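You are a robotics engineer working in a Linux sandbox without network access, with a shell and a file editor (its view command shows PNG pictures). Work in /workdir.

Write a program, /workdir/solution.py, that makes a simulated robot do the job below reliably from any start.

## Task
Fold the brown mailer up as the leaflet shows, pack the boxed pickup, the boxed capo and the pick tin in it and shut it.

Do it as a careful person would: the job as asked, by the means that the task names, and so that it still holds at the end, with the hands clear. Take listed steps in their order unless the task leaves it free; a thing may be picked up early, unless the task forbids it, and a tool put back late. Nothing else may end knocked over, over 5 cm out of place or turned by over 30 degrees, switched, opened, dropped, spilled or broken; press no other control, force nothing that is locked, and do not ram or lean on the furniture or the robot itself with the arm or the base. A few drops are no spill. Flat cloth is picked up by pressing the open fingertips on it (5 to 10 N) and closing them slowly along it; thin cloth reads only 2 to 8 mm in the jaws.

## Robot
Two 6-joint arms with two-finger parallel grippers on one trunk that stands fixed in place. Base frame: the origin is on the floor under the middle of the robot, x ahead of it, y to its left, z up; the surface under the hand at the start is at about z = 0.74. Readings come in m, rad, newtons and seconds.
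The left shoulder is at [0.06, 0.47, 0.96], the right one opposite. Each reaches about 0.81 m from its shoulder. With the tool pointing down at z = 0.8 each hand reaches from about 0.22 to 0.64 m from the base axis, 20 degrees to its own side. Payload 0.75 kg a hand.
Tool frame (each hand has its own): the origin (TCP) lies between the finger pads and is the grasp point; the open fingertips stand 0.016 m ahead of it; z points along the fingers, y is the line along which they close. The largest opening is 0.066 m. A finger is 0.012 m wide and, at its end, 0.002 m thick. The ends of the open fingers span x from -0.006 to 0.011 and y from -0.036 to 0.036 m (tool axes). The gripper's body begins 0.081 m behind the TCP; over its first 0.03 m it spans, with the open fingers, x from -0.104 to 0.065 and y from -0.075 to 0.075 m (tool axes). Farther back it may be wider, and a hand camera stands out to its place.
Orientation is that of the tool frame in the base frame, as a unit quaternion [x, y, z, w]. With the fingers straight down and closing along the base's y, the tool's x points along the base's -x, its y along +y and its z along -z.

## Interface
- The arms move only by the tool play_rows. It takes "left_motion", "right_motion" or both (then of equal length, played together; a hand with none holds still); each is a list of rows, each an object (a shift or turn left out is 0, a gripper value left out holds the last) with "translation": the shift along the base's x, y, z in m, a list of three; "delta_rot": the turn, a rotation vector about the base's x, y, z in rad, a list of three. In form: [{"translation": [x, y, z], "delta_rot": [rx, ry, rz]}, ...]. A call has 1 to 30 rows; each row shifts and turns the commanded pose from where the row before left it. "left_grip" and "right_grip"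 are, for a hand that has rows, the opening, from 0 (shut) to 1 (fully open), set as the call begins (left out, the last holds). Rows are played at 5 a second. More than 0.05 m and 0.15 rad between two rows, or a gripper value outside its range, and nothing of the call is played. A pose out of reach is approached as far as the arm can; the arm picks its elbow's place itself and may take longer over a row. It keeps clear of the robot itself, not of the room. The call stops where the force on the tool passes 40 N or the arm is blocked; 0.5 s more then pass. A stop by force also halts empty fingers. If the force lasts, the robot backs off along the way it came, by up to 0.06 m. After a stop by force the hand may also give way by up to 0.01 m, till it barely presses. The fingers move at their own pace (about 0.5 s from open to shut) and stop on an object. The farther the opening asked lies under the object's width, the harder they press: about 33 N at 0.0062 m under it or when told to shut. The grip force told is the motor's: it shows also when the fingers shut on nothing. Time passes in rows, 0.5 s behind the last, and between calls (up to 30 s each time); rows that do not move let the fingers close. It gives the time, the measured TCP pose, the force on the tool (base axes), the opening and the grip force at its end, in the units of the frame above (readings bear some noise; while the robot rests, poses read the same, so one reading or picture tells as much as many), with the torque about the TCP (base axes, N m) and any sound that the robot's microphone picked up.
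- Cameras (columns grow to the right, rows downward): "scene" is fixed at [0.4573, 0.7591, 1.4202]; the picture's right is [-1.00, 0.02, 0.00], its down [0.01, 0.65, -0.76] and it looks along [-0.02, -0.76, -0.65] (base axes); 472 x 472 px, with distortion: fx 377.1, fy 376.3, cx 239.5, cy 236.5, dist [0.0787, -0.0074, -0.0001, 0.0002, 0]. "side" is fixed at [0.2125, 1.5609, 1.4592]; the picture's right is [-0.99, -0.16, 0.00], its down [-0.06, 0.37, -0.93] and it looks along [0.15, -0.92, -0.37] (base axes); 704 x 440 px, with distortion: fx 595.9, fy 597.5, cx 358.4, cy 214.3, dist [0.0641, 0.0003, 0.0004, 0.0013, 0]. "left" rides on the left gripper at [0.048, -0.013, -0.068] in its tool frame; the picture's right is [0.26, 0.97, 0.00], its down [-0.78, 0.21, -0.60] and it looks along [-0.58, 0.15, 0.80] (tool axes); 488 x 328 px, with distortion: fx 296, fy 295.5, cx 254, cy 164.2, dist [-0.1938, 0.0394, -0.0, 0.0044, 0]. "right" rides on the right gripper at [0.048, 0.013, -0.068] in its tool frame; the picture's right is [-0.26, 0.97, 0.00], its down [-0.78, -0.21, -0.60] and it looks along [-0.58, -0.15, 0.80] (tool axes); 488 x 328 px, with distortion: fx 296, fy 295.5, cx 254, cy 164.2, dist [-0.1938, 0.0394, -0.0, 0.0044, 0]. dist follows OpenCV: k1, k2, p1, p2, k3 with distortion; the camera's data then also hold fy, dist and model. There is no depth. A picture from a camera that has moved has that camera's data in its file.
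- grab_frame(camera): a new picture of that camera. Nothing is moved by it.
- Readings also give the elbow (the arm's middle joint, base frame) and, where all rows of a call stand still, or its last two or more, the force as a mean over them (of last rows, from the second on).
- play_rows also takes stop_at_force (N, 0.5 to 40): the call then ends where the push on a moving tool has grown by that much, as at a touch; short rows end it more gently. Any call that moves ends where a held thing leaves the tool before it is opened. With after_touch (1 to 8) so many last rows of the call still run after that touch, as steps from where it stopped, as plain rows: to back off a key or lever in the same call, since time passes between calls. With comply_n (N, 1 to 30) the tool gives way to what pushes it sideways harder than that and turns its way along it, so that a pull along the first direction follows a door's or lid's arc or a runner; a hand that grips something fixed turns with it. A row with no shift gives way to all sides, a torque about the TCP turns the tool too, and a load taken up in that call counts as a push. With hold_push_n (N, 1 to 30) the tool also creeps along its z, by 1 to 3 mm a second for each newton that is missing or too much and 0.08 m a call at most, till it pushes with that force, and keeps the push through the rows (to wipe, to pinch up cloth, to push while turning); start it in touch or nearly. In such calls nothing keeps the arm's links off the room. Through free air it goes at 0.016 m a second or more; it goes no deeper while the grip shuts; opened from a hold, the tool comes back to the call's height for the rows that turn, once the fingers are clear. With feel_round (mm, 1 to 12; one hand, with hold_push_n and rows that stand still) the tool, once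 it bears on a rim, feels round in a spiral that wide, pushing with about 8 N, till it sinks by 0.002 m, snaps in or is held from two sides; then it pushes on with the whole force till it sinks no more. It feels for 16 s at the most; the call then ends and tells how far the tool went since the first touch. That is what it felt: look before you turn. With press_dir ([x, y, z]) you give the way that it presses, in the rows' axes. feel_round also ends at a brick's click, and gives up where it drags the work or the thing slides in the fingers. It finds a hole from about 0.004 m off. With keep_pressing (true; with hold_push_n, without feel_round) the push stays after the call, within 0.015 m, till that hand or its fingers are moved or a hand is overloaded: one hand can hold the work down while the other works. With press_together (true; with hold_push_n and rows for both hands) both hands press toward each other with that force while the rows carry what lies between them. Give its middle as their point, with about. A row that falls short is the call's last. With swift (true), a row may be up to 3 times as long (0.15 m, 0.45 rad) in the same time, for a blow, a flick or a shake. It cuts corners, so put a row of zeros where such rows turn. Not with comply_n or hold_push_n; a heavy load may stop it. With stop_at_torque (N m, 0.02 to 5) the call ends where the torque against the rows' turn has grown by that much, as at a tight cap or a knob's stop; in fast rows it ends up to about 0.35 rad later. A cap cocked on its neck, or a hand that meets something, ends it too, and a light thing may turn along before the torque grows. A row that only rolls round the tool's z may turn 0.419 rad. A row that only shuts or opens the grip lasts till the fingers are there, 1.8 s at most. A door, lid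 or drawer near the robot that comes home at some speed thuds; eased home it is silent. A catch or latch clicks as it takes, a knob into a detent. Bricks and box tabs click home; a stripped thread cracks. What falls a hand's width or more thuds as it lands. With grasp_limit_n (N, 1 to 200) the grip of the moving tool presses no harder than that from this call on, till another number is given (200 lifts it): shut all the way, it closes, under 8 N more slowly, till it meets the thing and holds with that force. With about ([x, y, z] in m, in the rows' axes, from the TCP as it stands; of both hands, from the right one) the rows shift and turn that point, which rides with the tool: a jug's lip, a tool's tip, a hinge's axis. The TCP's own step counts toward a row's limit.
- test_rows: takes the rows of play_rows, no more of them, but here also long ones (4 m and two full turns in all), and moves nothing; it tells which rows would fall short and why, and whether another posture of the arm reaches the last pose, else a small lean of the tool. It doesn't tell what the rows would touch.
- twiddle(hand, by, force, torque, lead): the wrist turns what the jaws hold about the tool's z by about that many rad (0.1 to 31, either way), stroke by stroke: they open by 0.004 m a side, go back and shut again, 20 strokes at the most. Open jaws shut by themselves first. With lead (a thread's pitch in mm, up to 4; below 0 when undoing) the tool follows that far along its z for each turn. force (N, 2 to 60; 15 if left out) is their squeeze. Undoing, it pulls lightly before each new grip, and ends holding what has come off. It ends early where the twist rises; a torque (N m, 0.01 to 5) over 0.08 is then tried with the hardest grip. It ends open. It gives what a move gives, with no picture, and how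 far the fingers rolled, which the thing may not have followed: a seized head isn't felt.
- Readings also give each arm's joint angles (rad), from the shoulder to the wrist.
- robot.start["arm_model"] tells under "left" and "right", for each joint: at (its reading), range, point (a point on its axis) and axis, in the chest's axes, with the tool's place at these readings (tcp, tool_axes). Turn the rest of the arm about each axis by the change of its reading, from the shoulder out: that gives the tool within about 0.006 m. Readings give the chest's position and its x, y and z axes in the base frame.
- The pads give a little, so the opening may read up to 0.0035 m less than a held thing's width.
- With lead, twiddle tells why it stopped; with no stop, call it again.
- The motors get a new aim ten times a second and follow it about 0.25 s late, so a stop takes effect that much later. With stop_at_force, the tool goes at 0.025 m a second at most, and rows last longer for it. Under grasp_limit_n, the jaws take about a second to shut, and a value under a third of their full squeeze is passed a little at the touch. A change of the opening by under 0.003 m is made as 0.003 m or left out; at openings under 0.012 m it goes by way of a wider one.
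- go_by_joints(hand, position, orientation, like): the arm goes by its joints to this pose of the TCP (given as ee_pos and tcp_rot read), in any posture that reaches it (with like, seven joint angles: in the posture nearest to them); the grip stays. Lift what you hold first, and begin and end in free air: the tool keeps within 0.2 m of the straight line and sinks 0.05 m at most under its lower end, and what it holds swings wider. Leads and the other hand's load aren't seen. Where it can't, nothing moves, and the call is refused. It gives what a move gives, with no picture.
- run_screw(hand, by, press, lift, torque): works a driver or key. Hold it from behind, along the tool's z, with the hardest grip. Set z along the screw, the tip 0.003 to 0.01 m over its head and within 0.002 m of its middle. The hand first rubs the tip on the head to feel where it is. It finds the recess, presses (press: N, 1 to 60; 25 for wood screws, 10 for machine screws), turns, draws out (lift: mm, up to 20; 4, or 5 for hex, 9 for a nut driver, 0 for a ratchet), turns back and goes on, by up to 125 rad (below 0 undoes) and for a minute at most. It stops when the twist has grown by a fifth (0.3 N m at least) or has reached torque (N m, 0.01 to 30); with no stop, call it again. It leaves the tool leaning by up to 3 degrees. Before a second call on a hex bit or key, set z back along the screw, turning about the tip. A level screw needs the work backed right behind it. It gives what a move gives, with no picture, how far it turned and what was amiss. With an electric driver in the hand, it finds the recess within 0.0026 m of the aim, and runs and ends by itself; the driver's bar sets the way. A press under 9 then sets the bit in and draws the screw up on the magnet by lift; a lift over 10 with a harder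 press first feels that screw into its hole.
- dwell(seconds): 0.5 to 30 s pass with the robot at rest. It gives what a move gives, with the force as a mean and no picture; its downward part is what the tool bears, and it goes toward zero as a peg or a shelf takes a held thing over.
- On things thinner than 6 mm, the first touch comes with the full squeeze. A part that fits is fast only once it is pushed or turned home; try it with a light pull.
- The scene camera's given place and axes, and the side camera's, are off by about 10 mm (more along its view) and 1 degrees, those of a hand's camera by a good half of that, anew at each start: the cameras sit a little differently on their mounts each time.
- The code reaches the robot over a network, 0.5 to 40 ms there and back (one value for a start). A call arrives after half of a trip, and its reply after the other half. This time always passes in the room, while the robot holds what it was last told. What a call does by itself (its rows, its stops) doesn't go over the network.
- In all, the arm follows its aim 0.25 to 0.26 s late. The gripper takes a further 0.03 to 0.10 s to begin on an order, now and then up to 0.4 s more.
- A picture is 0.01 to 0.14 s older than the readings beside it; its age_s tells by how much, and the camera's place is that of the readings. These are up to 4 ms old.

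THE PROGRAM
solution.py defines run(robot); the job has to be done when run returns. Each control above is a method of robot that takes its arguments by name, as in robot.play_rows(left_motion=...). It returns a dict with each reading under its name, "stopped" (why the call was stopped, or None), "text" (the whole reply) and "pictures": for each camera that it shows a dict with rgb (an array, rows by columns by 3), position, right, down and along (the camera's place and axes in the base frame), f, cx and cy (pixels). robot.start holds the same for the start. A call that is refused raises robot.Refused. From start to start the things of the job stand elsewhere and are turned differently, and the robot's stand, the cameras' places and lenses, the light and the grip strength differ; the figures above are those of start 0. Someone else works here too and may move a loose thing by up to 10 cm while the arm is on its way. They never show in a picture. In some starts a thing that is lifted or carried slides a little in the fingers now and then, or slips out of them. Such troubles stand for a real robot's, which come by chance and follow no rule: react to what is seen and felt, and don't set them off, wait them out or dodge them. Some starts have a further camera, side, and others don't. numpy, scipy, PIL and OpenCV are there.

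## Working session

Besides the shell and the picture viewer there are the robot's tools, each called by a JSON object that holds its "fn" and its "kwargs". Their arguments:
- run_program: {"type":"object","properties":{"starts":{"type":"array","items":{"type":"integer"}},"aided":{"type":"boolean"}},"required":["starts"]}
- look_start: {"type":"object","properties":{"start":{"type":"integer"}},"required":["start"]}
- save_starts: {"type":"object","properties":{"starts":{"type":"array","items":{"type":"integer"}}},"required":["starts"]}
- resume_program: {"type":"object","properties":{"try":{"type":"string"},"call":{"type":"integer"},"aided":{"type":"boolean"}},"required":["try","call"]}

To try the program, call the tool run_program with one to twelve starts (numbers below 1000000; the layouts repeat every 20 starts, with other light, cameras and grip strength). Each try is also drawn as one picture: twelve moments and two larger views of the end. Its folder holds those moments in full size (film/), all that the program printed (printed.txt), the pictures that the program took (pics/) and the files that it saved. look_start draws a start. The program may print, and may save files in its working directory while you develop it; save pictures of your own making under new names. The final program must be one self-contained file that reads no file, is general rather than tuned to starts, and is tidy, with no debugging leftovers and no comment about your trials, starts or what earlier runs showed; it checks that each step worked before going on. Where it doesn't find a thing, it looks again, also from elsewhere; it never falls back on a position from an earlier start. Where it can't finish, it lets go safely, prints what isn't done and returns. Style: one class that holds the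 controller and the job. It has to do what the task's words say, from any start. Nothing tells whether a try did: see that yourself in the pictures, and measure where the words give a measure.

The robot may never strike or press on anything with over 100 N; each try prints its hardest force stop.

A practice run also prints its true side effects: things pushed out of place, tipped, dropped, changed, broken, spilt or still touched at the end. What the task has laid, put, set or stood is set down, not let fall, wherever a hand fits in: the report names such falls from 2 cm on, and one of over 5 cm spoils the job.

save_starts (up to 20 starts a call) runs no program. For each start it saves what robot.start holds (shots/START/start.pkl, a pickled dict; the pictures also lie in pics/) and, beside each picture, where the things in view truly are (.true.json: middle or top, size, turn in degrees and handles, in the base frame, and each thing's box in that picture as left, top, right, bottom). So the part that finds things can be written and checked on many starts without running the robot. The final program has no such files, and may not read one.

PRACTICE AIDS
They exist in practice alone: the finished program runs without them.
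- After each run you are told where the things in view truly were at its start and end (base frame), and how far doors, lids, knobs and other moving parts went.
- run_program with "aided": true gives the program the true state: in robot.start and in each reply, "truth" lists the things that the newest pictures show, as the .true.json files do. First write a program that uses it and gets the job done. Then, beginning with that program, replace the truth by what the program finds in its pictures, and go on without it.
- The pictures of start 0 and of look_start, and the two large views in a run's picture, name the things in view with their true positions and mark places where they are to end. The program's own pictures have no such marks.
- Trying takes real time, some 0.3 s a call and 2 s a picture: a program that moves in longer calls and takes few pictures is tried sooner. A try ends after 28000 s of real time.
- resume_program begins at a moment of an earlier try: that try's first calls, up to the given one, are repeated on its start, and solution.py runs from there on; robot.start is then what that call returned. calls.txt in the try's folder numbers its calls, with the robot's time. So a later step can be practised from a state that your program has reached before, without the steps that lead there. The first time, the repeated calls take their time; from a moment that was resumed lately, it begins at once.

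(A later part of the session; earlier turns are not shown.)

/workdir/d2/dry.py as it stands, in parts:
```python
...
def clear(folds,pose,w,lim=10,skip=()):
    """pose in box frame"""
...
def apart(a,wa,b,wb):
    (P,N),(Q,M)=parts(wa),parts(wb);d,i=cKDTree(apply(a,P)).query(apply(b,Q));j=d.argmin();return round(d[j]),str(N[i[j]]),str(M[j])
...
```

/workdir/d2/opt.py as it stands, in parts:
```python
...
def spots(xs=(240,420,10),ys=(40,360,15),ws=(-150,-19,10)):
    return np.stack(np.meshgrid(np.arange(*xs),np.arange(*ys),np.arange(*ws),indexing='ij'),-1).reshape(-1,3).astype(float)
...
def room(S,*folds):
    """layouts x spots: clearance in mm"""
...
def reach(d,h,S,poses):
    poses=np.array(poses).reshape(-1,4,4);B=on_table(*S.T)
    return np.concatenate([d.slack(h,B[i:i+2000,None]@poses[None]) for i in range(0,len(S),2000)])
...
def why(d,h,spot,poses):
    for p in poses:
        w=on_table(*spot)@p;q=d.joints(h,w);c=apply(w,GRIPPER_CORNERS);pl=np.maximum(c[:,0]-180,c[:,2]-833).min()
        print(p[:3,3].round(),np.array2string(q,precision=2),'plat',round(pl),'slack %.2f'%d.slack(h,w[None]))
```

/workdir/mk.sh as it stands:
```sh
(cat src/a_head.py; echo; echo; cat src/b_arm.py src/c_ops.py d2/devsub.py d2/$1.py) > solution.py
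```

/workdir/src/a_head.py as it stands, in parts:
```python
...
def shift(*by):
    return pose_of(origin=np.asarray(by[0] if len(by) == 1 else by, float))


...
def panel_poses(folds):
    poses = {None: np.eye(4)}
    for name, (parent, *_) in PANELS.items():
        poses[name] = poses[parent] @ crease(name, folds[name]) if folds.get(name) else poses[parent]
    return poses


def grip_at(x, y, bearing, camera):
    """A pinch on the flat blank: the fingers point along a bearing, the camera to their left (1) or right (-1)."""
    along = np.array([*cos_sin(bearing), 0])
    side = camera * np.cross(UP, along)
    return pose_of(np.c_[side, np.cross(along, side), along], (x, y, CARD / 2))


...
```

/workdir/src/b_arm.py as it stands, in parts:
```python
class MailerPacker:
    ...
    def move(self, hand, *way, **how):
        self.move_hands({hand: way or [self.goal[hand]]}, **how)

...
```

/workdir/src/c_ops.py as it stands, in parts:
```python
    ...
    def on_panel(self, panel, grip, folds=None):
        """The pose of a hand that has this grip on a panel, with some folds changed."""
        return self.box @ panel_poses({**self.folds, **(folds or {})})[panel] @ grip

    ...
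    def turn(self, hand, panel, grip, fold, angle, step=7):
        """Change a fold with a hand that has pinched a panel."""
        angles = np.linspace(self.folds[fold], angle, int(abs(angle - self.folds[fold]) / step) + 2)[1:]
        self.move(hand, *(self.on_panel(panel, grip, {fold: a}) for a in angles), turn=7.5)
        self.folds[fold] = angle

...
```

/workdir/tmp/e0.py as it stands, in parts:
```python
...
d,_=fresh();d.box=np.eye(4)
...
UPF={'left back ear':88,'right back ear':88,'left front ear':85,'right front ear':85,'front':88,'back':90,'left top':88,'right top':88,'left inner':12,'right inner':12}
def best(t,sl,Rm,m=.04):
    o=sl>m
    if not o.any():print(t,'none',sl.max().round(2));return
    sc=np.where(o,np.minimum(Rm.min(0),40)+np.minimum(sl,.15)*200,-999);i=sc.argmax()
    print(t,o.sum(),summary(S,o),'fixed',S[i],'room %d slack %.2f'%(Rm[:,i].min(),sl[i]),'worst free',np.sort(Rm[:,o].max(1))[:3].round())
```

```bash
cd /workdir; cat src/c_ops.py
```

```text
    # ---- holding and moving the mailer

    def touch_down(self, hand, pose):
        """Lower the hand past a pose until something holds it up; gives the pose where that is."""
        for depth in np.arange(2, 13, 1.5):
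            self.move(hand, shift(-depth * UP) @ pose, step=3)
            above = self.tip(hand)[2, 3] - self.goal[hand][2, 3]
            if above > 1.8:
                return shift(above * UP) @ self.goal[hand]
        raise Trouble(f'the {hand} hand touched nothing')

    def hold(self, hand, pose, force):
        """Press on the card with the shut fingertips."""
        self.travel(hand, shift(10 * UP) @ pose, grip=0)
        self.correct(hand)
        self.move(hand, self.touch_down(hand, pose), push=-force * UP, least=3)

    def let_go(self, hand, grip=None, back=50):
        self.move(hand, push=(0, 0, 0), grip=grip, least=2)
        self.move(hand, self.goal[hand] @ shift(0, 0, -back), step=15)

    def on_panel(self, panel, grip, folds=None):
        """The pose of a hand that has this grip on a panel, with some folds changed."""
        return self.box @ panel_poses({**self.folds, **(folds or {})})[panel] @ grip

    def pinch(self, hand, pose, wide=46, back=40):
        self.travel(hand, pose @ shift(0, 0, -back), grip=wide)
        self.correct(hand)
        self.move(hand, pose, step=10)
        self.move(hand, grip=0, least=4)
        self.peek('pinch', hand)  #DEV

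    def turn(self, hand, panel, grip, fold, angle, step=7):
        """Change a fold with a hand that has pinched a panel."""
        angles = np.linspace(self.folds[fold], angle, int(abs(angle - self.folds[fold]) / step) + 2)[1:]
        self.move(hand, *(self.on_panel(panel, grip, {fold: a}) for a in angles), turn=7.5)
        self.folds[fold] = angle

    def slide(self, spot, pose_for):
        """Take the mailer to a spot with the hands that hold it."""
        start = spot_of(self.box)
        count = int(max(abs(spot - start) / (12, 12, 3))) + 1
        boxes = [on_table(*(start + part * (spot - start))) for part in np.arange(1, count + 1) / count]
        self.box = boxes[-1]
        self.move_hands({hand: [place(box) for box in boxes] for hand, place in pose_for.items()})

    def carry(self, hand, spot):
        grip = inverse(self.box) @ self.goal[hand]
        self.slide(spot, {hand: lambda box: box @ grip})

    def easy_pose(self, hand, point):
        """A pose at a point that leans toward the hand's shoulder as much as its reach needs."""
        x, y, _ = self.shoulder[hand] - point
        bearing = np.degrees(np.arctan2(y, x))
        return hand_pose(point, bearing, np.clip((np.hypot(x, y) - 490) / 5, 0, 48), bearing)

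    def drag(self, spot):
        """Move the flat blank with the fingertips of both hands."""
        points = {'left': (-70, 0, CARD), 'right': (205, 0, CARD)}
        for hand, point in points.items():
            self.hold(hand, self.easy_pose(hand, apply(self.box, point)), 5)
            points[hand] = apply(inverse(self.box), self.goal[hand][:3, 3])
        self.slide(spot, {hand: lambda box, hand=hand: self.easy_pose(hand, apply(box, points[hand])) for hand in HANDS})
        for hand in HANDS:
            self.let_go(hand)

    # ---- folding a panel up from the table

    def close_lightly(self, hand, pose, force):
        """Make a small move while the jaws close with a light force, and wait until they are still."""
        before = self.width(hand)
        self.move(hand, pose, step=2, grip=20, squeeze=force)
        while before - self.width(hand) > 0.6:
            before = self.width(hand)
            self.wait(0.5)

    def catch_edge(self, hand, finger, length, force, spring):
        """Bend a flat panel past its springy range by the friction of one fingertip, which the jaws keep on its edge."""
        tilt = 7
        for attempt in range(5):
            outside = finger(0, length + 5, tilt, OPEN)
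            self.travel(hand, shift(9 * UP) @ outside, height=15 if attempt else 90, grip=OPEN)
            self.correct(hand)
            self.box = shift(UP * (self.touch_down(hand, outside) - outside)[2, 3]) @ self.box
            low = finger(0, length - 3, tilt, OPEN)
            for rise in np.arange(-1.5, 4.5, 0.8):
                self.close_lightly(hand, shift(rise * UP) @ low, force)
            width, lift = self.width(hand), 0
            off = self.goal[hand] @ inverse(finger(3, length, tilt, width))
            for angle in np.arange(5.5, spring + 24, 2.5):
                self.close_lightly(hand, shift(lift * UP) @ off @ finger(angle, length, tilt + max(0, angle - 20) / 3, width), force)
                lift = 0.6 * (self.goal[hand] - self.tip(hand))[2, 3] + 0.4 * lift
                self.line.append(f'{angle:.0f}:{self.now.get(self.watch, 0):.0f}/{self.width(hand):.0f}/{self.reading[hand + "_gripper_force"]:.0f}')  #DEV
                if self.width(hand) < 24:
                    break
            self.move(hand, grip=OPEN, least=2)
            self.move(hand, finger(angle, length + 10, 15, OPEN), finger(10, length + 10, 15, OPEN), step=10)
            self.peek('caught', hand)  #DEV
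            if angle > spring + 14:
                return
        raise Trouble('the edge did not come up')

    def finger_at(self, panel, along, camera):
        """A function that puts the outer finger at an angle and a radius from a flat panel's crease."""
        _, point, way, _ = PANELS[panel]
        frame = shift(*np.add(point, along), 0) @ spin(UP, np.degrees(np.arctan2(way[1], way[0])))
        self.watch = panel  #DEV

        def finger(angle, radius, tilt, width=36):
            place = spin(Y, -angle) @ shift(radius, 0, 0) @ spin(Y, angle + tilt)
            return self.box @ frame @ place @ shift(-width / 2, 0, 0) @ hand_pose((0, 0, 0), camera)

        return finger

    def push_over(self, hand, finger, length, top, tilt, lean, seconds):
        """Push a panel up from its raised edge and over to a top angle, so that it comes to rest upright."""
        self.move(hand, *(finger(angle, length, tilt) @ shift(0, 0, np.interp(angle, (8, 25, 66), (7, 13, 21)))
                          for angle in np.linspace(8, 90 - tilt, 8)), step=2.5)
        self.peek('up', hand)  #DEV
        sweep = [finger(angle, length - 21, np.interp(angle, (90, 125), (tilt, lean))) for angle in np.linspace(95 - tilt, top - 4, 10)]
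        self.move(hand, *sweep, step=7)
        self.peek('top', hand)  #DEV
        self.wait(seconds)
        self.move(hand, *sweep[::-1], shift(30 * UP) @ finger(65, length - 5, 24), step=12)
        self.peek('free', hand)  #DEV

    def fold_flat(self, hand, panel, along, length, camera, top, lean, seconds, force=3):
        finger = self.finger_at(panel, along, camera)
        self.catch_edge(hand, finger, length, force, 28 if 'top' in panel else 11)
        tilt = 8 if 'top' in panel else 24
        self.move(hand, finger(5, length + 20, tilt), grip=36, step=8)
        self.move(hand, finger(1.5, length + 5, tilt), step=4)
        self.correct(hand)
        self.push_over(hand, finger, length, top, tilt, lean, seconds)
        self.folds[panel] = 91
        if 'top' in panel:
            self.folds[panel.replace('top', 'inner')] = 12

    # ---- folding what stands

    def swing(self, hand, panel, grip, top, seconds, folds=None):
        """Pinch a panel and fold it to a top angle, so that it comes to rest square."""
        self.pinch(hand, self.on_panel(panel, grip), wide=40)
        self.folds.update(folds or {})
        self.turn(hand, panel, grip, panel, top)
        self.peek('top', hand)  #DEV
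        self.wait(seconds)
        self.turn(hand, panel, grip, panel, 85)
        self.let_go(hand, 25)
        self.peek('free', hand)  #DEV

    def raise_outer(self, hand, slant=45):
        side = SIDE[hand]
        grip = grip_at(216 * side, 8, 90 + 90 * side, side) @ spin(Y, -slant)
        top, inner = self.folds[hand + ' top'], self.folds[hand + ' inner']

        def pose(outer, undo):
            return self.on_panel(hand + ' inner', grip, {hand + ' outer': outer, hand + ' top': top - undo * 0.8, hand + ' inner': inner - undo * 0.2})

        self.pinch(hand, pose(0, 0))
        self.move(hand, *(pose(68 * part, 50 * part) for part in np.linspace(0.1, 1, 10)))
        self.peek('raised', hand)  #DEV
        self.wait(5)
        self.move(hand, *(pose(68 - 33 * part, 50 - 35 * part) for part in np.linspace(0.2, 1, 5)))
        self.let_go(hand, 40)
        self.folds[hand + ' outer'] = 30

    def straddle(self, hand, slant, angle, tilt, radius, width):
        """Open jaws over a side wall, of which the outer finger bears on the wall."""
        side = SIDE[hand]
        wall = self.box @ shift(0, 2.2 * slant - 64, 0) @ spin(UP, 90 - 90 * side) @ shift(103.2, 0, CARD / 2) @ spin(Y, -angle)
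        touch = 69.2 if angle + tilt < 90 else radius
        return (wall @ shift(touch, 0, -CARD / 2) @ spin(Y, angle + tilt) @ shift(-width / 2, 0, radius - touch)
                @ hand_pose((0, 0, 0), -90 * side) @ spin(Y, -slant))

    def roll(self, hand, slant):
        first = self.folds[hand + ' outer']
        self.travel(hand, self.straddle(hand, slant, first - 6, 48, 57, OPEN) @ shift(0, 0, -45), grip=OPEN)
        self.correct(hand)
        self.move(hand, self.straddle(hand, slant, first - 6, 48, 57, OPEN), step=8)
        self.peek('straddle', hand)  #DEV
        self.move(hand, *(self.straddle(hand, slant, angle, np.interp(angle, (55, 90), (48, 15)), 52, OPEN)
                          for angle in np.linspace(first, 90, 10)), step=6, push=-1.5 * SIDE[hand] * self.box[:3, 0])
        self.peek('upright', hand, 'side')  #DEV
        for radius, width in ((48, 52), (38, 44), (31, 32), (28, 20), (28, 12)):
            self.move(hand, self.straddle(hand, slant, 90, 3, radius, width), grip=width, step=4)
            self.peek(f'w{width}', hand)  #DEV
        self.move(hand, grip=0, least=4)
        self.peek('shut', hand, 'side')  #DEV
        self.let_go(hand, 30, 70)
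        self.peek('free', hand, 'side')  #DEV
```

```bash
cd /workdir; cat d2/devsub.py; cat d2/j1.py; cat d2/dry.py
```

```text
import pickle, sys, traceback
np.set_printoptions(precision=1, suppress=True, linewidth=200)
DQ = {33: {'left': [-.5, .3, -.4, 2.1, .5, -.7], 'right': [.3, 0, -.1, -1.4, 1.4, .6]}}
SHORT = {'front wall': 'front', 'back wall': 'back', 'lid': 'lid', 'tuck flap': 'tuck'}
for _s in HANDS:
    SHORT.update({f'{_s} {a}': f'{_s} {b}' for a, b in (('front ear', 'front ear'), ('back ear', 'back ear'), ('lid wing', 'wing'),
                  ('outer wall', 'outer'), ('wall top', 'top'), ('inner wall', 'inner'))})
def brief(n): return ''.join(w[0] for w in n.split()).upper() if ' ' in n else n[0].upper()
class Dev(MailerPacker):
    def begin(s):
        s.log = []; s.n = 0; s.truth = {}; s.now = {}; s.line = []; s.take(s.robot.start)
    def take(s, r):
        for t in r.get('truth') or []:
            s.truth[t['name']] = t
            if 'now' in t and t['name'][13:] in SHORT: s.now[SHORT[t['name'][13:]]] = t['now']
    def call(s, control, **k):
        r = super().call(control, **k); s.n += 1; s.take(r)
        e = {a: b for a, b in r.items() if a not in ('pictures', 'text')}
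        e.update(control=control, goal=dict(s.goal), box=s.box, folds=dict(s.folds), n=s.n, offset=dict(s.offset), where=[f.name for f in traceback.extract_stack()[:-1] if 'solution' in f.filename][1:])
        if control == 'grab_frame': e['pic'] = (k['camera'], r['pictures'][k['camera']])
        for w in ('click', 'thud', 'crack'):
            if w in r.get('text', ''): print('SOUND', s.n, [l for l in r['text'].split('\n') if w in l][0][-90:])
        s.log.append(e); return r
    def true_box(s):
        m = s.truth['brown mailer']; return on_table(m['centre'][0] * 1000, m['centre'][1] * 1000, m['yaw'])
    def trace(s, hand):
        p = apply(inverse(s.box), s.tip(hand)[:3, 3]); s.line.append(f'{p[2]:.1f}/{s.width(hand):.0f}')
    def peek(s, tag, *cams):
        if s.line: print('   ', ' '.join(s.line[i] for i in range(len(s.line)) if i % 3 == 0 or i == len(s.line) - 1)); s.line = []
        old = getattr(s, 'old', {})
        for c in cams:
            s.call('grab_frame', camera=c); s.log[-1]['tag'] = tag
        m = s.truth['brown mailer']; d = spot_of(inverse(s.box) @ s.true_box())
        t = ' '.join(f'{brief(k)}={v:.0f}' for k, v in s.now.items() if abs(v - old.get(k, 0)) > 1.5)
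        s.old = dict(s.now)
        h = ''.join(f" w{s.width(c):.1f} e{(s.box[:3,:3].T @ (s.tip(c) - s.goal[c])[:3, 3]).round()}" for c in cams if c in HANDS)
        print(f"{s.n} {tag}: box{d.round()}{' tilt%d' % m['tilt'] if m['tilt'] else ''} {t}{h}")
    def locate(s, tag='at', *cams):
        s.peek(tag, *(cams or ['scene'])); s.box = s.true_box(); s.folds.update(s.now)
    def check(s, name):
        s.wait(.5)
        pickle.dump({k: v for k, v in s.__dict__.items() if k not in ('robot', 'log')}, open(f'ck_{name}.pkl', 'wb'))
        print('CHECK', name, s.n, f"t={s.reading['clock']:.0f}", spot_of(s.box).round(), ' '.join(f'{brief(k)}={v:.0f}' for k, v in s.now.items() if abs(v) > 1.5))
def start_dev(cls, robot):
    d = cls.__new__(cls); todo = STAGES
    if RESUME:
        d.__dict__.update(pickle.load(open(f'/workdir/runs/{RESUME[0]}/ck_{RESUME[1]}.pkl', 'rb'))); d.robot = robot; d.log = []
        todo = STAGES[[f.__name__ for f in STAGES].index(RESUME[1]) + 1:]
    else:
        d.__init__(robot); d.begin(); d.offset = {h: np.radians(v) for h, v in DQ[33].items()}; d.box = d.true_box()
        for h in HANDS: d.go_home(h)
    names = [f.__name__ for f in todo]
    return d, todo[:names.index(UNTIL) + 1] if UNTIL in names else todo
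def run(robot):
    d, todo = start_dev(Dev, robot)
    try:
        for f in todo:
            f(d); d.check(f.__name__)
    except Trouble as e:
        print('TROUBLE', d.n, e, [f.name for f in traceback.extract_tb(e.__traceback__)][1:]); d.peek('end', 'scene', 'side', 'left', 'right')
    finally:
        pickle.dump(d.log, open('log.pkl', 'wb'))
RESUME = UNTIL = None
def drag(d):
    d.drag(np.array([295,190,-95]));d.park('left');d.locate()
def ears(d):
    d.hold('right',d.box@hand_pose((75,92,CARD),0,30,0),13);d.locate()
    d.fold_flat('left','left back ear',(0,92),58.5,90,152,24,15);d.let_go('right');d.park('right')
    d.hold('left',d.box@hand_pose((-45,92,CARD),270,18,240),13);d.locate()
    d.fold_flat('right','right back ear',(0,92),58.5,-90,156,33,15);d.park('right');d.let_go('left')
def rhook(d):
    d.hold('right',d.box@hand_pose((60,0,CARD),0,30,0),13);d.locate()
    d.fold_flat('left','left top',(0,0),72.1,90,170,20,5,2);d.let_go('right');d.park('right')
def lhook(d):
    d.hold('left',d.box@hand_pose((-40,0,CARD),270,20,150),13);d.locate()
    d.fold_flat('right','right top',(0,0),72.1,-90,170,25,5,2);d.park('right');d.let_go('left')
def carry(d):
    d.locate();g=grip_at(-132,96,-8,-1);d.pinch('left',d.on_panel('left back ear',g));d.turn('left','left back ear',g,'back',27);d.peek('lifted','side')
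    for s in ((345,160,-55),(366,148,-7)):d.carry('left',np.array(s))
    d.turn('left','left back ear',g,'back',0);d.locate('down','scene','side')
def front(d):
    f=d.finger_at('front',(40,0),-90);d.travel('right',f(5,95,42),grip=36);d.correct('right');d.move('right',f(2,85,42),f(2.5,59,42),step=5)
    d.let_go('left',30)
    d.hold('left',d.box@hand_pose((40,30,CARD),180,40,100),9);d.locate('held','side','right')
    d.push_over('right',f,69.1,160,42,42,15);d.folds['front']=90;d.locate('front','scene','side')
    if not d.folds['front']>60:raise Trouble('front')
LBE='left back ear'
def fears(d):
    d.park('right');d.let_go('left');d.locate();g=grip_at(-130,96,-35,1)
    d.pinch('left',d.on_panel(LBE,g));d.turn('left',LBE,g,'back',75);d.peek('up','side');d.wait(3);d.turn('left',LBE,g,'back',42)
    d.carry('left',np.array([335,180,-66]));d.locate()
    d.swing('right','right front ear',grip_at(139,-106,80,-1),152,8,{'front':84});d.park('right');d.locate()
    if not d.folds['right front ear']>60:raise Trouble('front')
    d.carry('left',np.array([392,158,-52]));d.let_go('left',30);d.locate('fears','scene','side')
EAR=grip_at(-134,96,-70,1)
def back(d):
    d.pinch('left',d.on_panel(LBE,EAR));d.turn('left',LBE,EAR,'back',97);d.folds['back']=90
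    d.move('left',push=-8*UP,least=3);d.locate('back','scene','side')
def router(d):d.raise_outer('right');d.locate()
def rroll(d):
    d.roll('right',35);d.folds.update({'right outer':90,'right top':90,'right inner':90});d.locate()
STAGES=[drag,ears,rhook,lhook,carry,front,fears,back,router,rroll];RESUME=("046_start33","front")
"""dry run of solution.py's STAGES: reach slack, hand-hand and hand-card clearance"""
import sys,pickle,json,glob,numpy as np,runpy,traceback,cv2,collections
from scipy.spatial import cKDTree
G=runpy.run_path('/workdir/solution.py');globals().update({k:v for k,v in G.items() if k!='__name__'})
MailerPacker.move_hands.__globals__['BEYOND_REACH']=-99
def grid(a,b,c,d,e,f,s=9):
    return np.stack(np.meshgrid(*[np.linspace(p,q,max(2,int(abs(q-p)/s)+1)) for p,q in((a,b),(c,d),(e,f))]),-1).reshape(-1,3)
_C={}
def parts(w):
    w=round(w/2)*2
    if w not in _C:
        P={}
        for g,n in((1,'f+'),(-1,'f-')):
            P[n]=np.vstack([grid(-3.5-26.5*min(1,d/64),8.5+18.5*min(1,d/64),g*w/2,g*(w/2+2+min(d,64)*.3),16-d,16-d) for d in np.arange(0,91,6)])
        P['rail']=grid(-25,25,-76,76,-75,-102);P['cam']=grid(38,62,-34,34,-68,-92);P['house']=grid(-115,-25,-30,30,-90,-137);P['wrist']=grid(-30,30,-35,35,-102,-230,14)
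        _C[w]=(np.vstack(list(P.values()))-[2.5,0,16],np.array([k for k,v in P.items() for _ in v]))
    return _C[w]
def edges(o):
    o=cv2.convexHull(np.array(o,np.float32))[:,0].astype(float);d=np.roll(o,-1,0)-o;n=unit(np.c_[d[:,1],-d[:,0]]);return n,(n*o).sum(1)
ED={k:edges(v[3]) for k,v in PANELS.items()}
def clear(folds,pose,w,lim=10,skip=()):
    """pose in box frame"""
    P,N=parts(w);P=apply(pose,P);out={}
    for n,T in panel_poses(folds).items():
        if n is None or n in skip or (abs(T-np.eye(4)).max()<.02):continue
        Q=apply(inverse(T),P);d=np.hypot(np.maximum(0,(Q[:,:2]@ED[n][0].T-ED[n][1]).max(1)),np.maximum(0,abs(Q[:,2]-1.5)-1.5));i=d.argmin()
        if d[i]<lim:out[N[i]+':'+brief(n)]=round(d[i])
    m=np.char.str_len(N)>2;i=P[m,2].argmin()
    if P[m][i,2]<lim:out[N[m][i]+':table']=round(P[m][i,2])
    return out
def apart(a,wa,b,wb):
    (P,N),(Q,M)=parts(wa),parts(wb);d,i=cKDTree(apply(a,P)).query(apply(b,Q));j=d.argmin();return round(d[j]),str(N[i[j]]),str(M[j])
class Dry(Dev):
    rec=[];w={'left':66,'right':66};quiet=True
    def call(s,control,**k):
        s.n+=1;return {'stopped':None}
    def go_home(s,h):s.goal[h]=s.sent[h]=hand_pose((330,-300*SIDE[h],950),180);s.push[h]=np.zeros(3)
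    def tip(s,h):return s.goal[h]
    def width(s,h):return s.w[h]
    def touch_down(s,h,pose):s.move(h,pose);return pose
    def move_hands(s,ways,**k):
        if k.get('grip') is not None:
            for h in ways:s.w[h]=58 if (k.get('squeeze') or 200)<5 and k['grip']>10 else k['grip']
        super().move_hands(ways,**k)
    def order(s,h,pose,push):
        s.goal[h],s.push[h]=pose,push;st=[f for f in traceback.extract_stack() if 'solution' in f.filename]
        s.rec.append(dict(tag=f'{st[0].name}:{st[0].lineno-L0} {st[1].name}'+('~' if any(f.name=='travel' for f in st) else ''),h=h,goal=dict(s.goal),w=dict(s.w),box=s.box,folds=dict(s.folds)));return pose
    def peek(s,*a):pass
    def trace(s,*a):pass
    def locate(s,*a):pass
    def check(s,*a):pass
L0=[i for i,l in enumerate(open('/workdir/solution.py')) if l.startswith('RESUME = UNTIL')][0]+1
def fresh(n=13):
    class R:start=pickle.load(open(f'/workdir/shots/{n}/start.pkl','rb'))
    R.start['truth']=[t for f in glob.glob(f'/workdir/shots/{n}/pics/*.true.json') for t in json.load(open(f))['things']]
    return start_dev(Dry,R)
def report(d,rec,every=2,only=None):
    S=collections.OrderedDict()
    for r in rec:S.setdefault((r['tag'],r['h']),[]).append(r)
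    for (tag,h),R in S.items():
        if only and not any(o in tag for o in only):continue
        sl=d.slack(h,np.array([r['goal'][h] for r in R])[:,None]).min();ap=(99,);cl={}
        for r in R[::every]+R[-1:]:
            a,b=r['goal']['left'],r['goal']['right']
            if np.linalg.norm((a-b)[:3,3])<380:ap=min(ap,apart(a,r['w']['left'],b,r['w']['right']))
            if not tag.endswith(('carry','drag')):
              for k,v in clear(r['folds'],inverse(r['box'])@r['goal'][h],r['w'][h]).items():cl[k]=min(v,cl.get(k,99))
        if sl<0 and '-v' in sys.argv:
            p=min((r['goal'][h] for r in R),key=lambda p:d.slack(h,p[None]));c=apply(p,GRIPPER_CORNERS);print('   ',(inverse(R[0]['box'])@p)[:3,3].round(),np.array2string(d.joints(h,p),precision=2),'plat',round(np.maximum(c[:,0]-180,c[:,2]-833).min()))
        if sl<.04 or ap[0]<35 or cl:print(tag,h[0],f'slack {sl:.2f}' if sl<.04 else '',ap if ap[0]<35 else '',' '.join(f'{k}={v}' for k,v in cl.items()))
if __name__=='__main__':
    d,todo=fresh()
    try:
        for f in todo:f(d)
    except Trouble as e:print('TROUBLE',e,[(f.name,f.lineno-L0) for f in traceback.extract_tb(e.__traceback__)][1:3])
    report(d,d.rec,only=sys.argv[1:]);print('calls',d.n)
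```

```bash
cd /workdir; cat d2/opt.py; cat tmp/e0.py; cat d2/sheet.py d2/lg.py d2/tt.py; ls runs | tail -8; ls runs/046_start33; cat runs/046_start33/printed.txt | tail -20
```

```text
import sys;sys.path.insert(0,'/workdir/d2')
from dry import *
import itertools
BOARD=[(427,-228,-81),(342,-239,-84),(549,-134,132),(327,-102,-75),(396,-128,154),(401,-183,-132),(385,-267,-73),(387,-156,-51),(389,-200,65),(370,-270,-90),(400,-150,-80),(373,-173,-25),(327,-234,-164),(432,-286,-87),(345,-277,113),(362,-189,-60),(431,-162,14),(379,-253,92),(328,-129,80),(382,-201,-110)]
LEAF=np.array([(.75,.37,.72,-.06),(.65,.34,.69,-.1),(.35,.65,.655,.22),(.70,.56,.66,.11),(.75,.53,.79,.1),(.65,.65,.66,.17),(.64,.46,.66,.08),(.64,.35,.58,-.06),(.76,.4,.79,-.06),(.61,.4,.66,-.03),(.69,.53,.75,.04),(.69,.4,.60,-.02),(.68,.45,.58,-.08),(.655,.33,.72,-.1),(.67,.41,.655,-.03),(.565,.65,.69,-.02),(.70,.49,.71,.07),(.70,.28,.67,-.15),(.68,.62,.72,.2),(.57,.52,.655,.08)])*1000
for n in range(20):
    for f in glob.glob(f'/workdir/shots/{n}/pics/*.true.json'):
        for t in json.load(open(f))['things']:
            if t['name']=='red goods board':BOARD[n]=(t['centre'][0]*1000,t['centre'][1]*1000,t['yaw'])
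def spots(xs=(240,420,10),ys=(40,360,15),ws=(-150,-19,10)):
    return np.stack(np.meshgrid(np.arange(*xs),np.arange(*ys),np.arange(*ws),indexing='ij'),-1).reshape(-1,3).astype(float)
def outline(folds):
    T=panel_poses(folds);P=[]
    for n,v in PANELS.items():
        o=np.array(v[3],float);o=np.vstack([o,(o+np.roll(o,1,0))/2]);P.append(apply(T[n],np.c_[o,np.full(len(o),1.5)]))
    return np.vstack(P)
def room(S,*folds):
    """layouts x spots: clearance in mm"""
    P=np.vstack([outline(f) for f in folds]);_,i=np.unique((P/12).round(),axis=0,return_index=True);P=P[i]
    W=apply(on_table(*S.T),P)[...,:2];z=P[:,2];out=[]
    plat=(W[:,z>22,0]-180).min(1) if (z>22).any() else np.full(len(S),99.)
    for b,l in zip(BOARD,LEAF):
        c,s=cos_sin(b[2]);Q=W[:,z<40]-b[:2];d=np.maximum(abs(Q@[c,s])-65,abs(Q@[-s,c])-110).min(1)
        a,e=l[:2],l[2:];t=unit(e-a);n=np.array([t[1],-t[0]]);Q=W-a
        lf=np.maximum(Q@n+z*.6,np.maximum(-Q@t,Q@t-np.linalg.norm(e-a))).min(1)
        out.append(np.minimum(np.minimum(d,lf),plat+10))
    return np.array(out)
def reach(d,h,S,poses):
    poses=np.array(poses).reshape(-1,4,4);B=on_table(*S.T)
    return np.concatenate([d.slack(h,B[i:i+2000,None]@poses[None]) for i in range(0,len(S),2000)])
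def traj(d,fn,h,n=10):
    d.rec.clear();d.box=on_table(330,170,-70);fn();R=[r for r in d.rec if r['h']==h and '~' not in r['tag']]
    P=np.array([inverse(r['box'])@r['goal'][h] for r in R]);w=[r['w'][h] for r in R]
    return P,w,R
def keys(P,n=8):
    f=np.c_[P[:,:3,3],P[:,:3,:3].reshape(-1,9)*200];i=[0];D=np.linalg.norm(f-f[0],axis=1)
    while len(i)<n and D.max()>8:i.append(D.argmax());D=np.minimum(D,np.linalg.norm(f-f[i[-1]],axis=1))
    return P[sorted(i)]
def swept(P,w):
    C=np.vstack([apply(p,parts(x)[0]) for p,x in zip(P,w)]);_,i=np.unique((C/6).round(),axis=0,return_index=True);return cKDTree(C[i])
def holders(tree,folds,points,gap=25,leans=(0,15,30,40,50),cams=range(0,360,30),tows=range(0,360,30)):
    out=[];H=parts(0)[0][::3]
    for (x,y),cam,lean,tow in itertools.product(points,cams,leans,tows):
        if lean==0 and tow:continue
        p=hand_pose((x,y,3),cam,lean,tow);Q=apply(p,H);high=Q[:,2]>45;dd=tree.query(Q,distance_upper_bound=60)[0]
        g=min(dd[high].min(),dd[~high].min()+10,60)
        if g>=gap and not any(clear(f,p,0,8) for f in folds):out.append(((x,y,cam,lean,tow),p,round(g)))
    return out
def summary(S,ok):
    if not ok.any():return 'none'
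    return ' '.join(f'{a}:{S[ok,i].min():.0f}..{S[ok,i].max():.0f}' for i,a in enumerate('xyw'))
def rank(d,S,Rm,okw,h,Hs,top=4,m=.04):
    S=S[okw];Rm=Rm[:,okw];res=[]
    if not len(S):print('  no spot');return
    for key,p,g in Hs:
        ok=reach(d,h,S,[p])>m
        if ok.any():res.append((round(np.sort(Rm[:,ok].max(1))[:3].mean()),int(ok.sum()),g,key,summary(S,ok),np.sort(Rm[:,ok].max(1))[:4].round()))
    for r in sorted(res,key=lambda r:-(min(r[0],40)+np.log(r[1])*8+min(r[2],40)*.7))[:top]:print('  ',*r)
def why(d,h,spot,poses):
    for p in poses:
        w=on_table(*spot)@p;q=d.joints(h,w);c=apply(w,GRIPPER_CORNERS);pl=np.maximum(c[:,0]-180,c[:,2]-833).min()
        print(p[:3,3].round(),np.array2string(q,precision=2),'plat',round(pl),'slack %.2f'%d.slack(h,w[None]))
import sys;sys.path.insert(0,'/workdir/d2')
from opt import *
d,_=fresh();d.box=np.eye(4)
S=spots((300,461,10),(0,321,10),(-140,-29,5))
UPF={'left back ear':88,'right back ear':88,'left front ear':85,'right front ear':85,'front':88,'back':90,'left top':88,'right top':88,'left inner':12,'right inner':12}
def best(t,sl,Rm,m=.04):
    o=sl>m
    if not o.any():print(t,'none',sl.max().round(2));return
    sc=np.where(o,np.minimum(Rm.min(0),40)+np.minimum(sl,.15)*200,-999);i=sc.argmax()
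    print(t,o.sum(),summary(S,o),'fixed',S[i],'room %d slack %.2f'%(Rm[:,i].min(),sl[i]),'worst free',np.sort(Rm[:,o].max(1))[:3].round())
import sys,pickle,cv2,numpy as np,glob
run=sorted(glob.glob(f'/workdir/runs/{sys.argv[1]}*'))[0]
L=pickle.load(open(run+'/log.pkl','rb'))
P=[(f"{l['n']} {l.get('tag','')}",)+l['pic']+(l['box'],l['n']) for l in L if 'pic' in l]
if len(sys.argv)<3:print([(p[0],p[1][:2]) for p in P]);sys.exit()
N=[int(i) for i in sys.argv[2].split(',')] if ':' not in sys.argv[2] else range(*map(int,sys.argv[2].split(':')))
sel=[p for p in P if p[4] in N]
sys.path.insert(0,'/workdir/dev');from vis0 import proj
out=[];W,H=480,340;span=float(sys.argv[3]) if len(sys.argv)>3 else .55
for tag,c,p,box,_ in sel:
    im=p['rgb'][...,::-1]
    if c in('left','right'):im=cv2.resize(cv2.rotate(im,cv2.ROTATE_180),(W,322));im=np.vstack([im,np.zeros((H-322,W,3),np.uint8)])
    else:
        ce=box[:3,3]/1000+box[:3,1]*.03+[0,0,.06]
        u=proj(p,ce);k=W/(span*p['f']/np.linalg.norm(ce-p['position']))
        im=cv2.warpAffine(im,np.array([[k,0,W/2-k*u[0]],[0,k,H/2-k*u[1]]]),(W,H),flags=cv2.INTER_CUBIC)
    im=(255*(im/255.)**.75).astype(np.uint8);cv2.putText(im,f'{tag} {c}',(4,H-6),0,.55,(0,255,255),2);out.append(im)
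n=min(3 if len(out)in(5,6,9) else 4,len(out))
while len(out)%n:out.append(out[0]*0)
cv2.imwrite('/workdir/tmp/a.png',np.vstack([np.hstack(out[i:i+n]) for i in range(0,len(out),n)]))
import sys,pickle,glob,numpy as np
G={};exec(open('/workdir/src/a_head.py').read()+'\n\n'+open('/workdir/src/b_arm.py').read(),G);globals().update(G)
np.set_printoptions(precision=1,suppress=True,linewidth=200)
def load(run):
    L=pickle.load(open(sorted(glob.glob(f'/workdir/runs/{run}*'))[0]+'/log.pkl','rb'))
    class R:start=pickle.load(open('/workdir/shots/13/start.pkl','rb'))
    return L,MailerPacker(R)
if __name__=='__main__':
    L,P=load(sys.argv[1]);h=sys.argv[2];a,b=map(int,sys.argv[3].split(':'))
    for e in L:
        if a<=e['n']<=b and 'left_ee_pos' in e:
            P.reading=e;P.offset=e['offset'];B=inverse(e['box']);t=B@P.tip(h);g=B@e['goal'][h]
            print(e['n'],e['control'][0],t[:3,3],'e',(t-g)[:3,3],np.degrees(turn_between(g,t)),'w%.1f'%P.width(h),e[h+'_gripper_force'],(B[:3,:3]@e[h+'_contact_force']).round())
import sys;sys.path.insert(0,'/workdir/d2')
from lg import *
SHORT = {'front wall': 'front', 'back wall': 'back', 'lid': 'lid', 'tuck flap': 'tuck'}
for _s in HANDS:
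    SHORT.update({f'{_s} {a}': f'{_s} {b}' for a, b in (('front ear', 'front ear'), ('back ear', 'back ear'), ('lid wing', 'wing'),('outer wall', 'outer'), ('wall top', 'top'), ('inner wall', 'inner'))})
L,P=load(sys.argv[1]);h=sys.argv[2];a,b=map(int,sys.argv[3].split(':'));pan=sys.argv[4];sg=int(sys.argv[5]);f={}
for e in L:
    for t in e.get('truth',[]):
        if t['name'][13:] in SHORT:f[SHORT[t['name'][13:]]]=t['now']
    if 'left_ee_pos' in e and a<=e['n']<=b:
        P.reading=e;P.offset=e['offset'];w=P.width(h);B=inverse(e['box'])
        t=inverse(e['box']@panel_poses(f)[pan])@P.tip(h)
        print(e['n'],'a%.1f'%f[pan],apply(t,(0,sg*w/2,0)),'w%.1f N%.1f'%(w,e[h+'_gripper_force']),'e',(B@P.tip(h)-B@e['goal'][h])[:3,3])
041_start33
042_start33
043_start33
044_start33
045_start33
046_start33
047_start33
048_start33
calls.txt
ck_front.pkl
film
film.png
log.pkl
pics
printed.txt
solution.py
300 held: box[3. 1. 1.] F=8 L=-0 w36.0 e[ 5. -0.  0.]
302 up: box[2. 3. 2.] F=35 w36.8 e[ 7. -8. -9.]
304 top: box[4. 7. 3.] F=144 RFE=-19 w36.4 e[14. -6.  7.]
307 free: box[4. 7. 3.] F=78 RFE=-13 LFE=-13 w36.0 e[-2.  1. -3.]
309 front: box[4. 7. 3.] 
CHECK front 310 t=450 [370. 153.  -3.] B=7 F=78 RBE=92 LBE=90 RT=91 RFE=-13 LFE=-13 LI=11 LT=90 RI=12
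315 top: box[ 0.  0. -0.] F=101 RFE=11 w0.0 e[ 21. -16.  -3.]
318 free: box[-0.  1. -0.] F=88 RFE=2 w0.0 e[ 3. -2. -2.]
319 at: box[-0.  1. -0.] 
TROUBLE 323 the arm was stopped: stopped in row 15 (left hand): the force on the tool passed its limit at 40 N (the readings are from after the stop); the commanded pose is now the measured one ['fears', 'sweep', 'move', 'move_hands']
327 end: box[ 0.  0. -0.] F=130 RFE=-1 LFE=0 w0.0 e[3. 6. 0.] w0.0 e[0. 0. 0.]
```

View /workdir/start0/pics/000_scene.png

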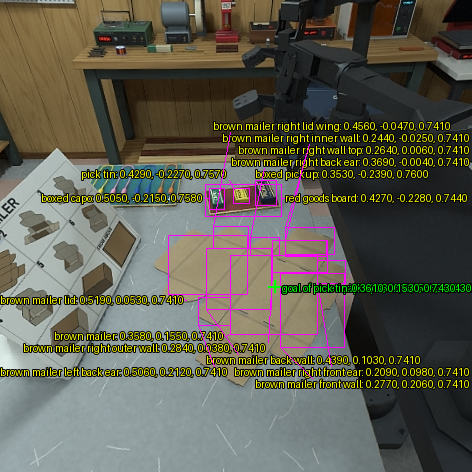

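```bash
cd /workdir; cat > tmp/e20.py <<'E'
exec(open('/workdir/tmp/e0.py').read())
S=spots((300,421,10),(120,261,10),(-120,-29,5))
F0={**UPF,'front':84,'back':42,'left front ear':-10,'right front ear':-10}
Rm=room(S,F0)
for b,c,top in itertools.product((90,80,70),(1,-1),(150,)):
    g=grip_at(139,-106,b,c)
    P=[panel_poses({**F0,'right front ear':a})['right front ear']@g for a in (-10,30,70,110,top)]
    sl=reach(d,'right',S,[P[0]@shift(0,0,-40)]+P)
    for bb,cc,back in ((-35,1,42),(-52,1,42),(-35,-1,42),(-20,-1,35),(-8,-1,27)):
        F1={**F0,'back':back}
        H=panel_poses(F1)['left back ear']@grip_at(-130,96,bb,cc)
        s2=reach(d,'left',S,[H])
        ap=min(apart(H,2,p,2) for p in P)
        cl=clear(F1,H,2,skip=('left back ear',))
        best(f'b{b} c{c} hold{bb},{cc},{back} {ap} {cl}',np.minimum(sl,s2),Rm)
E
python3 tmp/e20.py
```

```text
b90 c1 hold-35,1,42 (7, 'rail', 'house') {} 373 x:300..410 y:120..170 w:-95..-30 fixed [310. 160. -75.] room 17 slack 0.11 worst free [25. 27. 41.]
b90 c1 hold-52,1,42 (26, 'house', 'house') {} 373 x:300..410 y:120..170 w:-95..-30 fixed [310. 160. -75.] room 17 slack 0.11 worst free [25. 27. 41.]
b90 c1 hold-35,-1,42 (9, 'rail', 'house') {} 373 x:300..410 y:120..170 w:-95..-30 fixed [310. 160. -75.] room 17 slack 0.11 worst free [25. 27. 41.]
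b90 c1 hold-20,-1,35 (6, 'rail', 'house') {} 352 x:300..410 y:120..170 w:-95..-35 fixed [310. 160. -75.] room 17 slack 0.11 worst free [25. 27. 41.]
b90 c1 hold-8,-1,27 (11, 'rail', 'house') {} 355 x:300..410 y:120..170 w:-95..-35 fixed [310. 160. -75.] room 17 slack 0.11 worst free [25. 27. 41.]
b90 c-1 hold-35,1,42 (64, 'rail', 'cam') {} 166 x:300..410 y:120..170 w:-120..-85 fixed [300. 160. -90.] room 12 slack 0.09 worst free [24. 28. 44.]
b90 c-1 hold-52,1,42 (78, 'rail', 'cam') {} 161 x:300..410 y:120..170 w:-115..-85 fixed [300. 160. -90.] room 12 slack 0.09 worst free [24. 28. 44.]
b90 c-1 hold-35,-1,42 (66, 'rail', 'cam') {} 169 x:300..410 y:120..170 w:-120..-85 fixed [300. 160. -90.] room 12 slack 0.09 worst free [24. 28. 44.]
b90 c-1 hold-20,-1,35 (62, 'rail', 'cam') {} 169 x:300..410 y:120..170 w:-120..-85 fixed [300. 160. -90.] room 12 slack 0.09 worst free [24. 28. 44.]
b90 c-1 hold-8,-1,27 (61, 'rail', 'cam') {} 169 x:300..410 y:120..170 w:-120..-85 fixed [300. 160. -90.] room 12 slack 0.09 worst free [24. 28. 44.]
b80 c1 hold-35,1,42 (32, 'rail', 'house') {} 975 x:300..420 y:120..210 w:-95..-30 fixed [320. 200. -80.] room 44 slack 0.08 worst free [44. 49. 63.]
b80 c1 hold-52,1,42 (44, 'house', 'house') {} 975 x:300..420 y:120..210 w:-95..-30 fixed [320. 200. -80.] room 44 slack 0.08 worst free [44. 49. 63.]
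b80 c1 hold-35,-1,42 (34, 'rail', 'house') {} 975 x:300..420 y:120..210 w:-95..-30 fixed [320. 200. -80.] room 44 slack 0.08 worst free [44. 49. 63.]
b80 c1 hold-20,-1,35 (34, 'rail', 'house') {} 920 x:300..420 y:120..210 w:-95..-30 fixed [320. 200. -80.] room 44 slack 0.08 worst free [44. 49. 63.]
b80 c1 hold-8,-1,27 (37, 'rail', 'house') {} 927 x:300..420 y:120..210 w:-95..-30 fixed [320. 200. -80.] room 44 slack 0.08 worst free [44. 49. 63.]
b80 c-1 hold-35,1,42 (66, 'rail', 'house') {} 351 x:300..420 y:120..200 w:-120..-85 fixed [300. 180. -95.] room 31 slack 0.07 worst free [36. 41. 63.]
b80 c-1 hold-52,1,42 (79, 'house', 'house') {} 336 x:300..420 y:120..200 w:-115..-85 fixed [300. 180. -95.] room 31 slack 0.07 worst free [36. 41. 63.]
b80 c-1 hold-35,-1,42 (70, 'rail', 'house') {} 376 x:300..420 y:120..200 w:-120..-85 fixed [300. 180. -95.] room 31 slack 0.07 worst free [36. 41. 63.]
b80 c-1 hold-20,-1,35 (62, 'rail', 'house') {} 376 x:300..420 y:120..200 w:-120..-85 fixed [300. 180. -95.] room 31 slack 0.07 worst free [36. 41. 63.]
b80 c-1 hold-8,-1,27 (61, 'rail', 'house') {} 376 x:300..420 y:120..200 w:-120..-85 fixed [300. 180. -95.] room 31 slack 0.07 worst free [36. 41. 63.]
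b70 c1 hold-35,1,42 (60, 'rail', 'house') {} 501 x:300..420 y:120..180 w:-90..-30 fixed [370. 120. -30.] room 15 slack 0.12 worst free [25. 27. 44.]
b70 c1 hold-52,1,42 (68, 'house', 'house') {} 501 x:300..420 y:120..180 w:-90..-30 fixed [360. 120. -30.] room 11 slack 0.16 worst free [25. 27. 44.]
b70 c1 hold-35,-1,42 (61, 'rail', 'house') {} 501 x:300..420 y:120..180 w:-90..-30 fixed [360. 120. -30.] room 11 slack 0.15 worst free [25. 27. 44.]
b70 c1 hold-20,-1,35 (61, 'rail', 'house') {} 456 x:300..420 y:120..180 w:-90..-30 fixed [370. 120. -30.] room 15 slack 0.12 worst free [25. 27. 44.]
b70 c1 hold-8,-1,27 (64, 'rail', 'house') {} 462 x:300..420 y:120..180 w:-90..-30 fixed [370. 120. -30.] room 15 slack 0.12 worst free [25. 27. 44.]
b70 c-1 hold-35,1,42 (52, 'rail', 'house') {} none 0.04
b70 c-1 hold-52,1,42 (62, 'house', 'house') {} none 0.04
b70 c-1 hold-35,-1,42 (57, 'rail', 'house') {} none 0.04
b70 c-1 hold-20,-1,35 (47, 'rail', 'house') {} none 0.04
b70 c-1 hold-8,-1,27 (46, 'rail', 'house') {} none 0.04
```

```bash
cd /workdir; python3 - <<'E'
s=open('d2/j1.py').read()
s=s.replace("grip_at(-130,96,-35,1)","grip_at(-132,96,-52,1)").replace("[335,180,-66]","[325,192,-78]").replace("EAR=grip_at(-134,96,-70,1)","EAR=grip_at(-134,96,-65,1)")
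s=s.replace('RESUME=("046','RESUME=None and ("046')
open('d2/j1.py','w').write(s)
E
sh mk.sh j1; python3 d2/dry.py -v fears back router rroll
```

```text
fears:27 pinch l   f+:LBE=0
fears:27 turn l   f+:LBE=0 cam:L=0 cam:LW=0 f+:B=0 f+:L=0 wrist:T=1 f+:LW=0
    [132. -62.  85.] [ 1.19 -0.13 -0.02 -0.1   1.84 -0.61] plat 76
fears:29 swing~ r slack -0.13  
    [133. -62.  77.] [ 1.19 -0.16  0.08 -0.1   1.79 -0.61] plat 68
fears:29 swing r slack -0.08  f-:RI=9 f+:RFE=0 f+:RI=10 f-:F=2 f-:RFE=0
back:34 pinch l   f+:LBE=0
    [-99.  24.  32.] [-0.97 -0.92  1.9   0.81  0.82  0.86] plat 10
back:34 turn l slack -0.01  f+:LBE=0
    [-99.  24.  32.] [-0.97 -0.92  1.9   0.81  0.82  0.86] plat 10
back:35 move l slack -0.01  f+:LBE=0
router:36 raise_outer r  (26, 'rail', 'rail') rail:F=5 f+:RI=0 f-:RI=0 f+:RFE=5
rroll:38 roll~ r   house:T=8
rroll:38 roll r  (30, 'rail', 'rail') f-:RO=0 f-:RT=0 f+:RI=0 f-:RI=0 f-:RFE=0 f-:RBE=0 cam:F=4 f+:RBE=0 f+:RFE=0 cam:RFE=6
calls 266
```

```bash
cd /workdir; python3 - <<'E'
s=open('d2/dry.py').read()
s=s.replace("""    def peek(s,*a):pass""","""    def turn(s,hand,panel,grip,fold,angle,step=7):
        for a in np.linspace(s.folds[fold],angle,int(abs(angle-s.folds[fold])/step)+2)[1:]:
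            s.folds[fold]=a;s.move(hand,s.on_panel(panel,grip))
    def peek(s,*a):pass""")
open('d2/dry.py','w').write(s)
s=open('d2/j1.py').read()
s=s.replace("d.folds['front']=90;","d.folds.update({'front':80,'left front ear':-12,'right front ear':-12});").replace("[325,192,-78]","[330,180,-74]")
open('d2/j1.py','w').write(s)
E
sh mk.sh j1; python3 d2/dry.py -v fears back router rroll
```

```text
fears:27 pinch l   f+:LBE=0
fears:27 move l   f+:LBE=0
    [ 68. -44.  48.] [ 1.19 -0.4   0.68 -0.08  1.05  3.11] plat 33
fears:29 swing r slack -0.06  f-:RI=4 f+:RFE=0 f+:RI=9 f-:F=0
back:34 pinch l   f+:LBE=0
    [-99.  24.  32.] [-0.97 -0.92  1.9   0.81  0.82  0.86] plat 10
back:34 move l slack -0.01  cam:L=5 f+:LBE=0 cam:LW=6
    [-99.  24.  32.] [-0.97 -0.92  1.9   0.81  0.82  0.86] plat 10
back:35 move l slack -0.01  f+:LBE=0
router:36 raise_outer r  (26, 'rail', 'rail') rail:F=5 f+:RI=0 f-:RI=0 f+:RFE=5
rroll:38 roll~ r   house:T=8
rroll:38 roll r  (30, 'rail', 'rail') f-:RO=0 f-:RT=0 f+:RI=0 f-:RI=0 f-:RFE=0 f-:RBE=0 cam:F=4 f+:RBE=0 f+:RFE=0 cam:RFE=6
calls 325
```

```bash
cd /workdir; sed -i 's/\[330,180,-74\]/[325,190,-81]/; s/\[392,158,-52\]/[398,158,-52]/' d2/j1.py; sh mk.sh j1; python3 d2/dry.py -v fears back; sed -i 's/RESUME=None and /RESUME=/' d2/j1.py; sh mk.sh j1
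```

```text
fears:27 pinch l   f+:LBE=0
fears:27 move l   f+:LBE=0
    [ 66. -48.  48.] [ 1.23 -0.35  0.57 -0.1   1.12 -3.12] plat 29
fears:29 swing r slack -0.07  f-:RI=4 f+:RFE=0 f+:RI=9 f-:F=0
back:34 pinch l   f+:LBE=0
back:34 move l slack 0.02  cam:L=5 f+:LBE=0 cam:LW=6
back:35 move l slack 0.02  f+:LBE=0
calls 325
```

```bash
cd /workdir; cat > tmp/e21.py <<'E'
exec(open('/workdir/tmp/e0.py').read())
F0={**UPF,'front':84,'back':42,'left front ear':-10,'right front ear':-10}
print(d.limits['right'])
for b,c,sp in ((80,1,(320,200,-80)),(80,-1,(325,190,-81)),(80,-1,(300,180,-95))):
    g=grip_at(139,-106,b,c)
    P=[panel_poses({**F0,'right front ear':a})['right front ear']@g for a in (-10,30,70,110,150)]
    why(d,'right',sp,P);print()
E
python3 tmp/e21.py
```

```text
[[-3.1  3.1]
 [-3.2 -0.2]
 [-0.2  2.9]
 [-3.1  3.1]
 [-1.8  2.2]
 [-3.1  3.1]]
[138. -73.  45.] [ 1.24 -0.32  0.52 -0.15  1.49  2.84] plat 30 slack 0.09
[134. -47.  48.] [ 1.24 -0.31  0.5  -0.24  1.43  2.16] plat 31 slack 0.09
[113. -30.  49.] [ 1.23 -0.29  0.46 -0.27  1.33  1.47] plat 43 slack 0.11
[ 87. -30.  49.] [ 1.24 -0.28  0.43 -0.22  1.24  0.76] plat 38 slack 0.09
[ 66. -47.  48.] [ 1.24 -0.27  0.41 -0.1   1.2   0.04] plat 31 slack 0.08

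[138. -73.  45.] [ 1.23 -0.34  0.56 -0.15  1.47 -0.29] plat 29 slack 0.09
[134. -47.  48.] [ 1.23 -0.34  0.56 -0.24  1.4  -0.96] plat 28 slack 0.08
[113. -30.  49.] [ 1.23 -0.34  0.57 -0.28  1.28 -1.64] plat 26 slack 0.07
[ 87. -30.  49.] [ 1.23 -0.35  0.57 -0.22  1.17 -2.35] plat 26 slack 0.07
[ 66. -47.  48.] [ 1.23 -0.35  0.58 -0.11  1.12 -3.09] plat 28 slack -0.03

[138. -73.  45.] [ 1.32 -0.36  0.61 -0.1   1.49  0.04] plat 29 slack 0.09
[134. -47.  48.] [ 1.32 -0.36  0.61 -0.21  1.45 -0.64] plat 28 slack 0.08
[113. -30.  49.] [ 1.32 -0.37  0.61 -0.28  1.35 -1.32] plat 26 slack 0.07
[ 87. -30.  49.] [ 1.32 -0.37  0.62 -0.27  1.23 -2.01] plat 26 slack 0.07
[ 66. -47.  48.] [ 1.32 -0.37  0.62 -0.18  1.14 -2.73] plat 28 slack 0.08
```

```bash
cd /workdir; sed -i 's/grip_at(139,-106,80,-1)/grip_at(139,-106,80,1)/; s/\[325,190,-81\]/[325,190,-76]/; s/RESUME=("046/RESUME=None and ("046/' d2/j1.py; sh mk.sh j1; python3 d2/dry.py -v fears back; sed -i 's/RESUME=None and /RESUME=/' d2/j1.py; sh mk.sh j1
```

```text
fears:27 pinch l   f+:LBE=0
fears:27 move l   f+:LBE=0
fears:29 swing r  (34, 'house', 'house') f+:RI=3 f+:RFE=0 f-:RI=6 f+:F=1
back:34 pinch l   f+:LBE=0
back:34 move l slack 0.02  cam:L=5 f+:LBE=0 cam:LW=6
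back:35 move l slack 0.02  f+:LBE=0
calls 324
```

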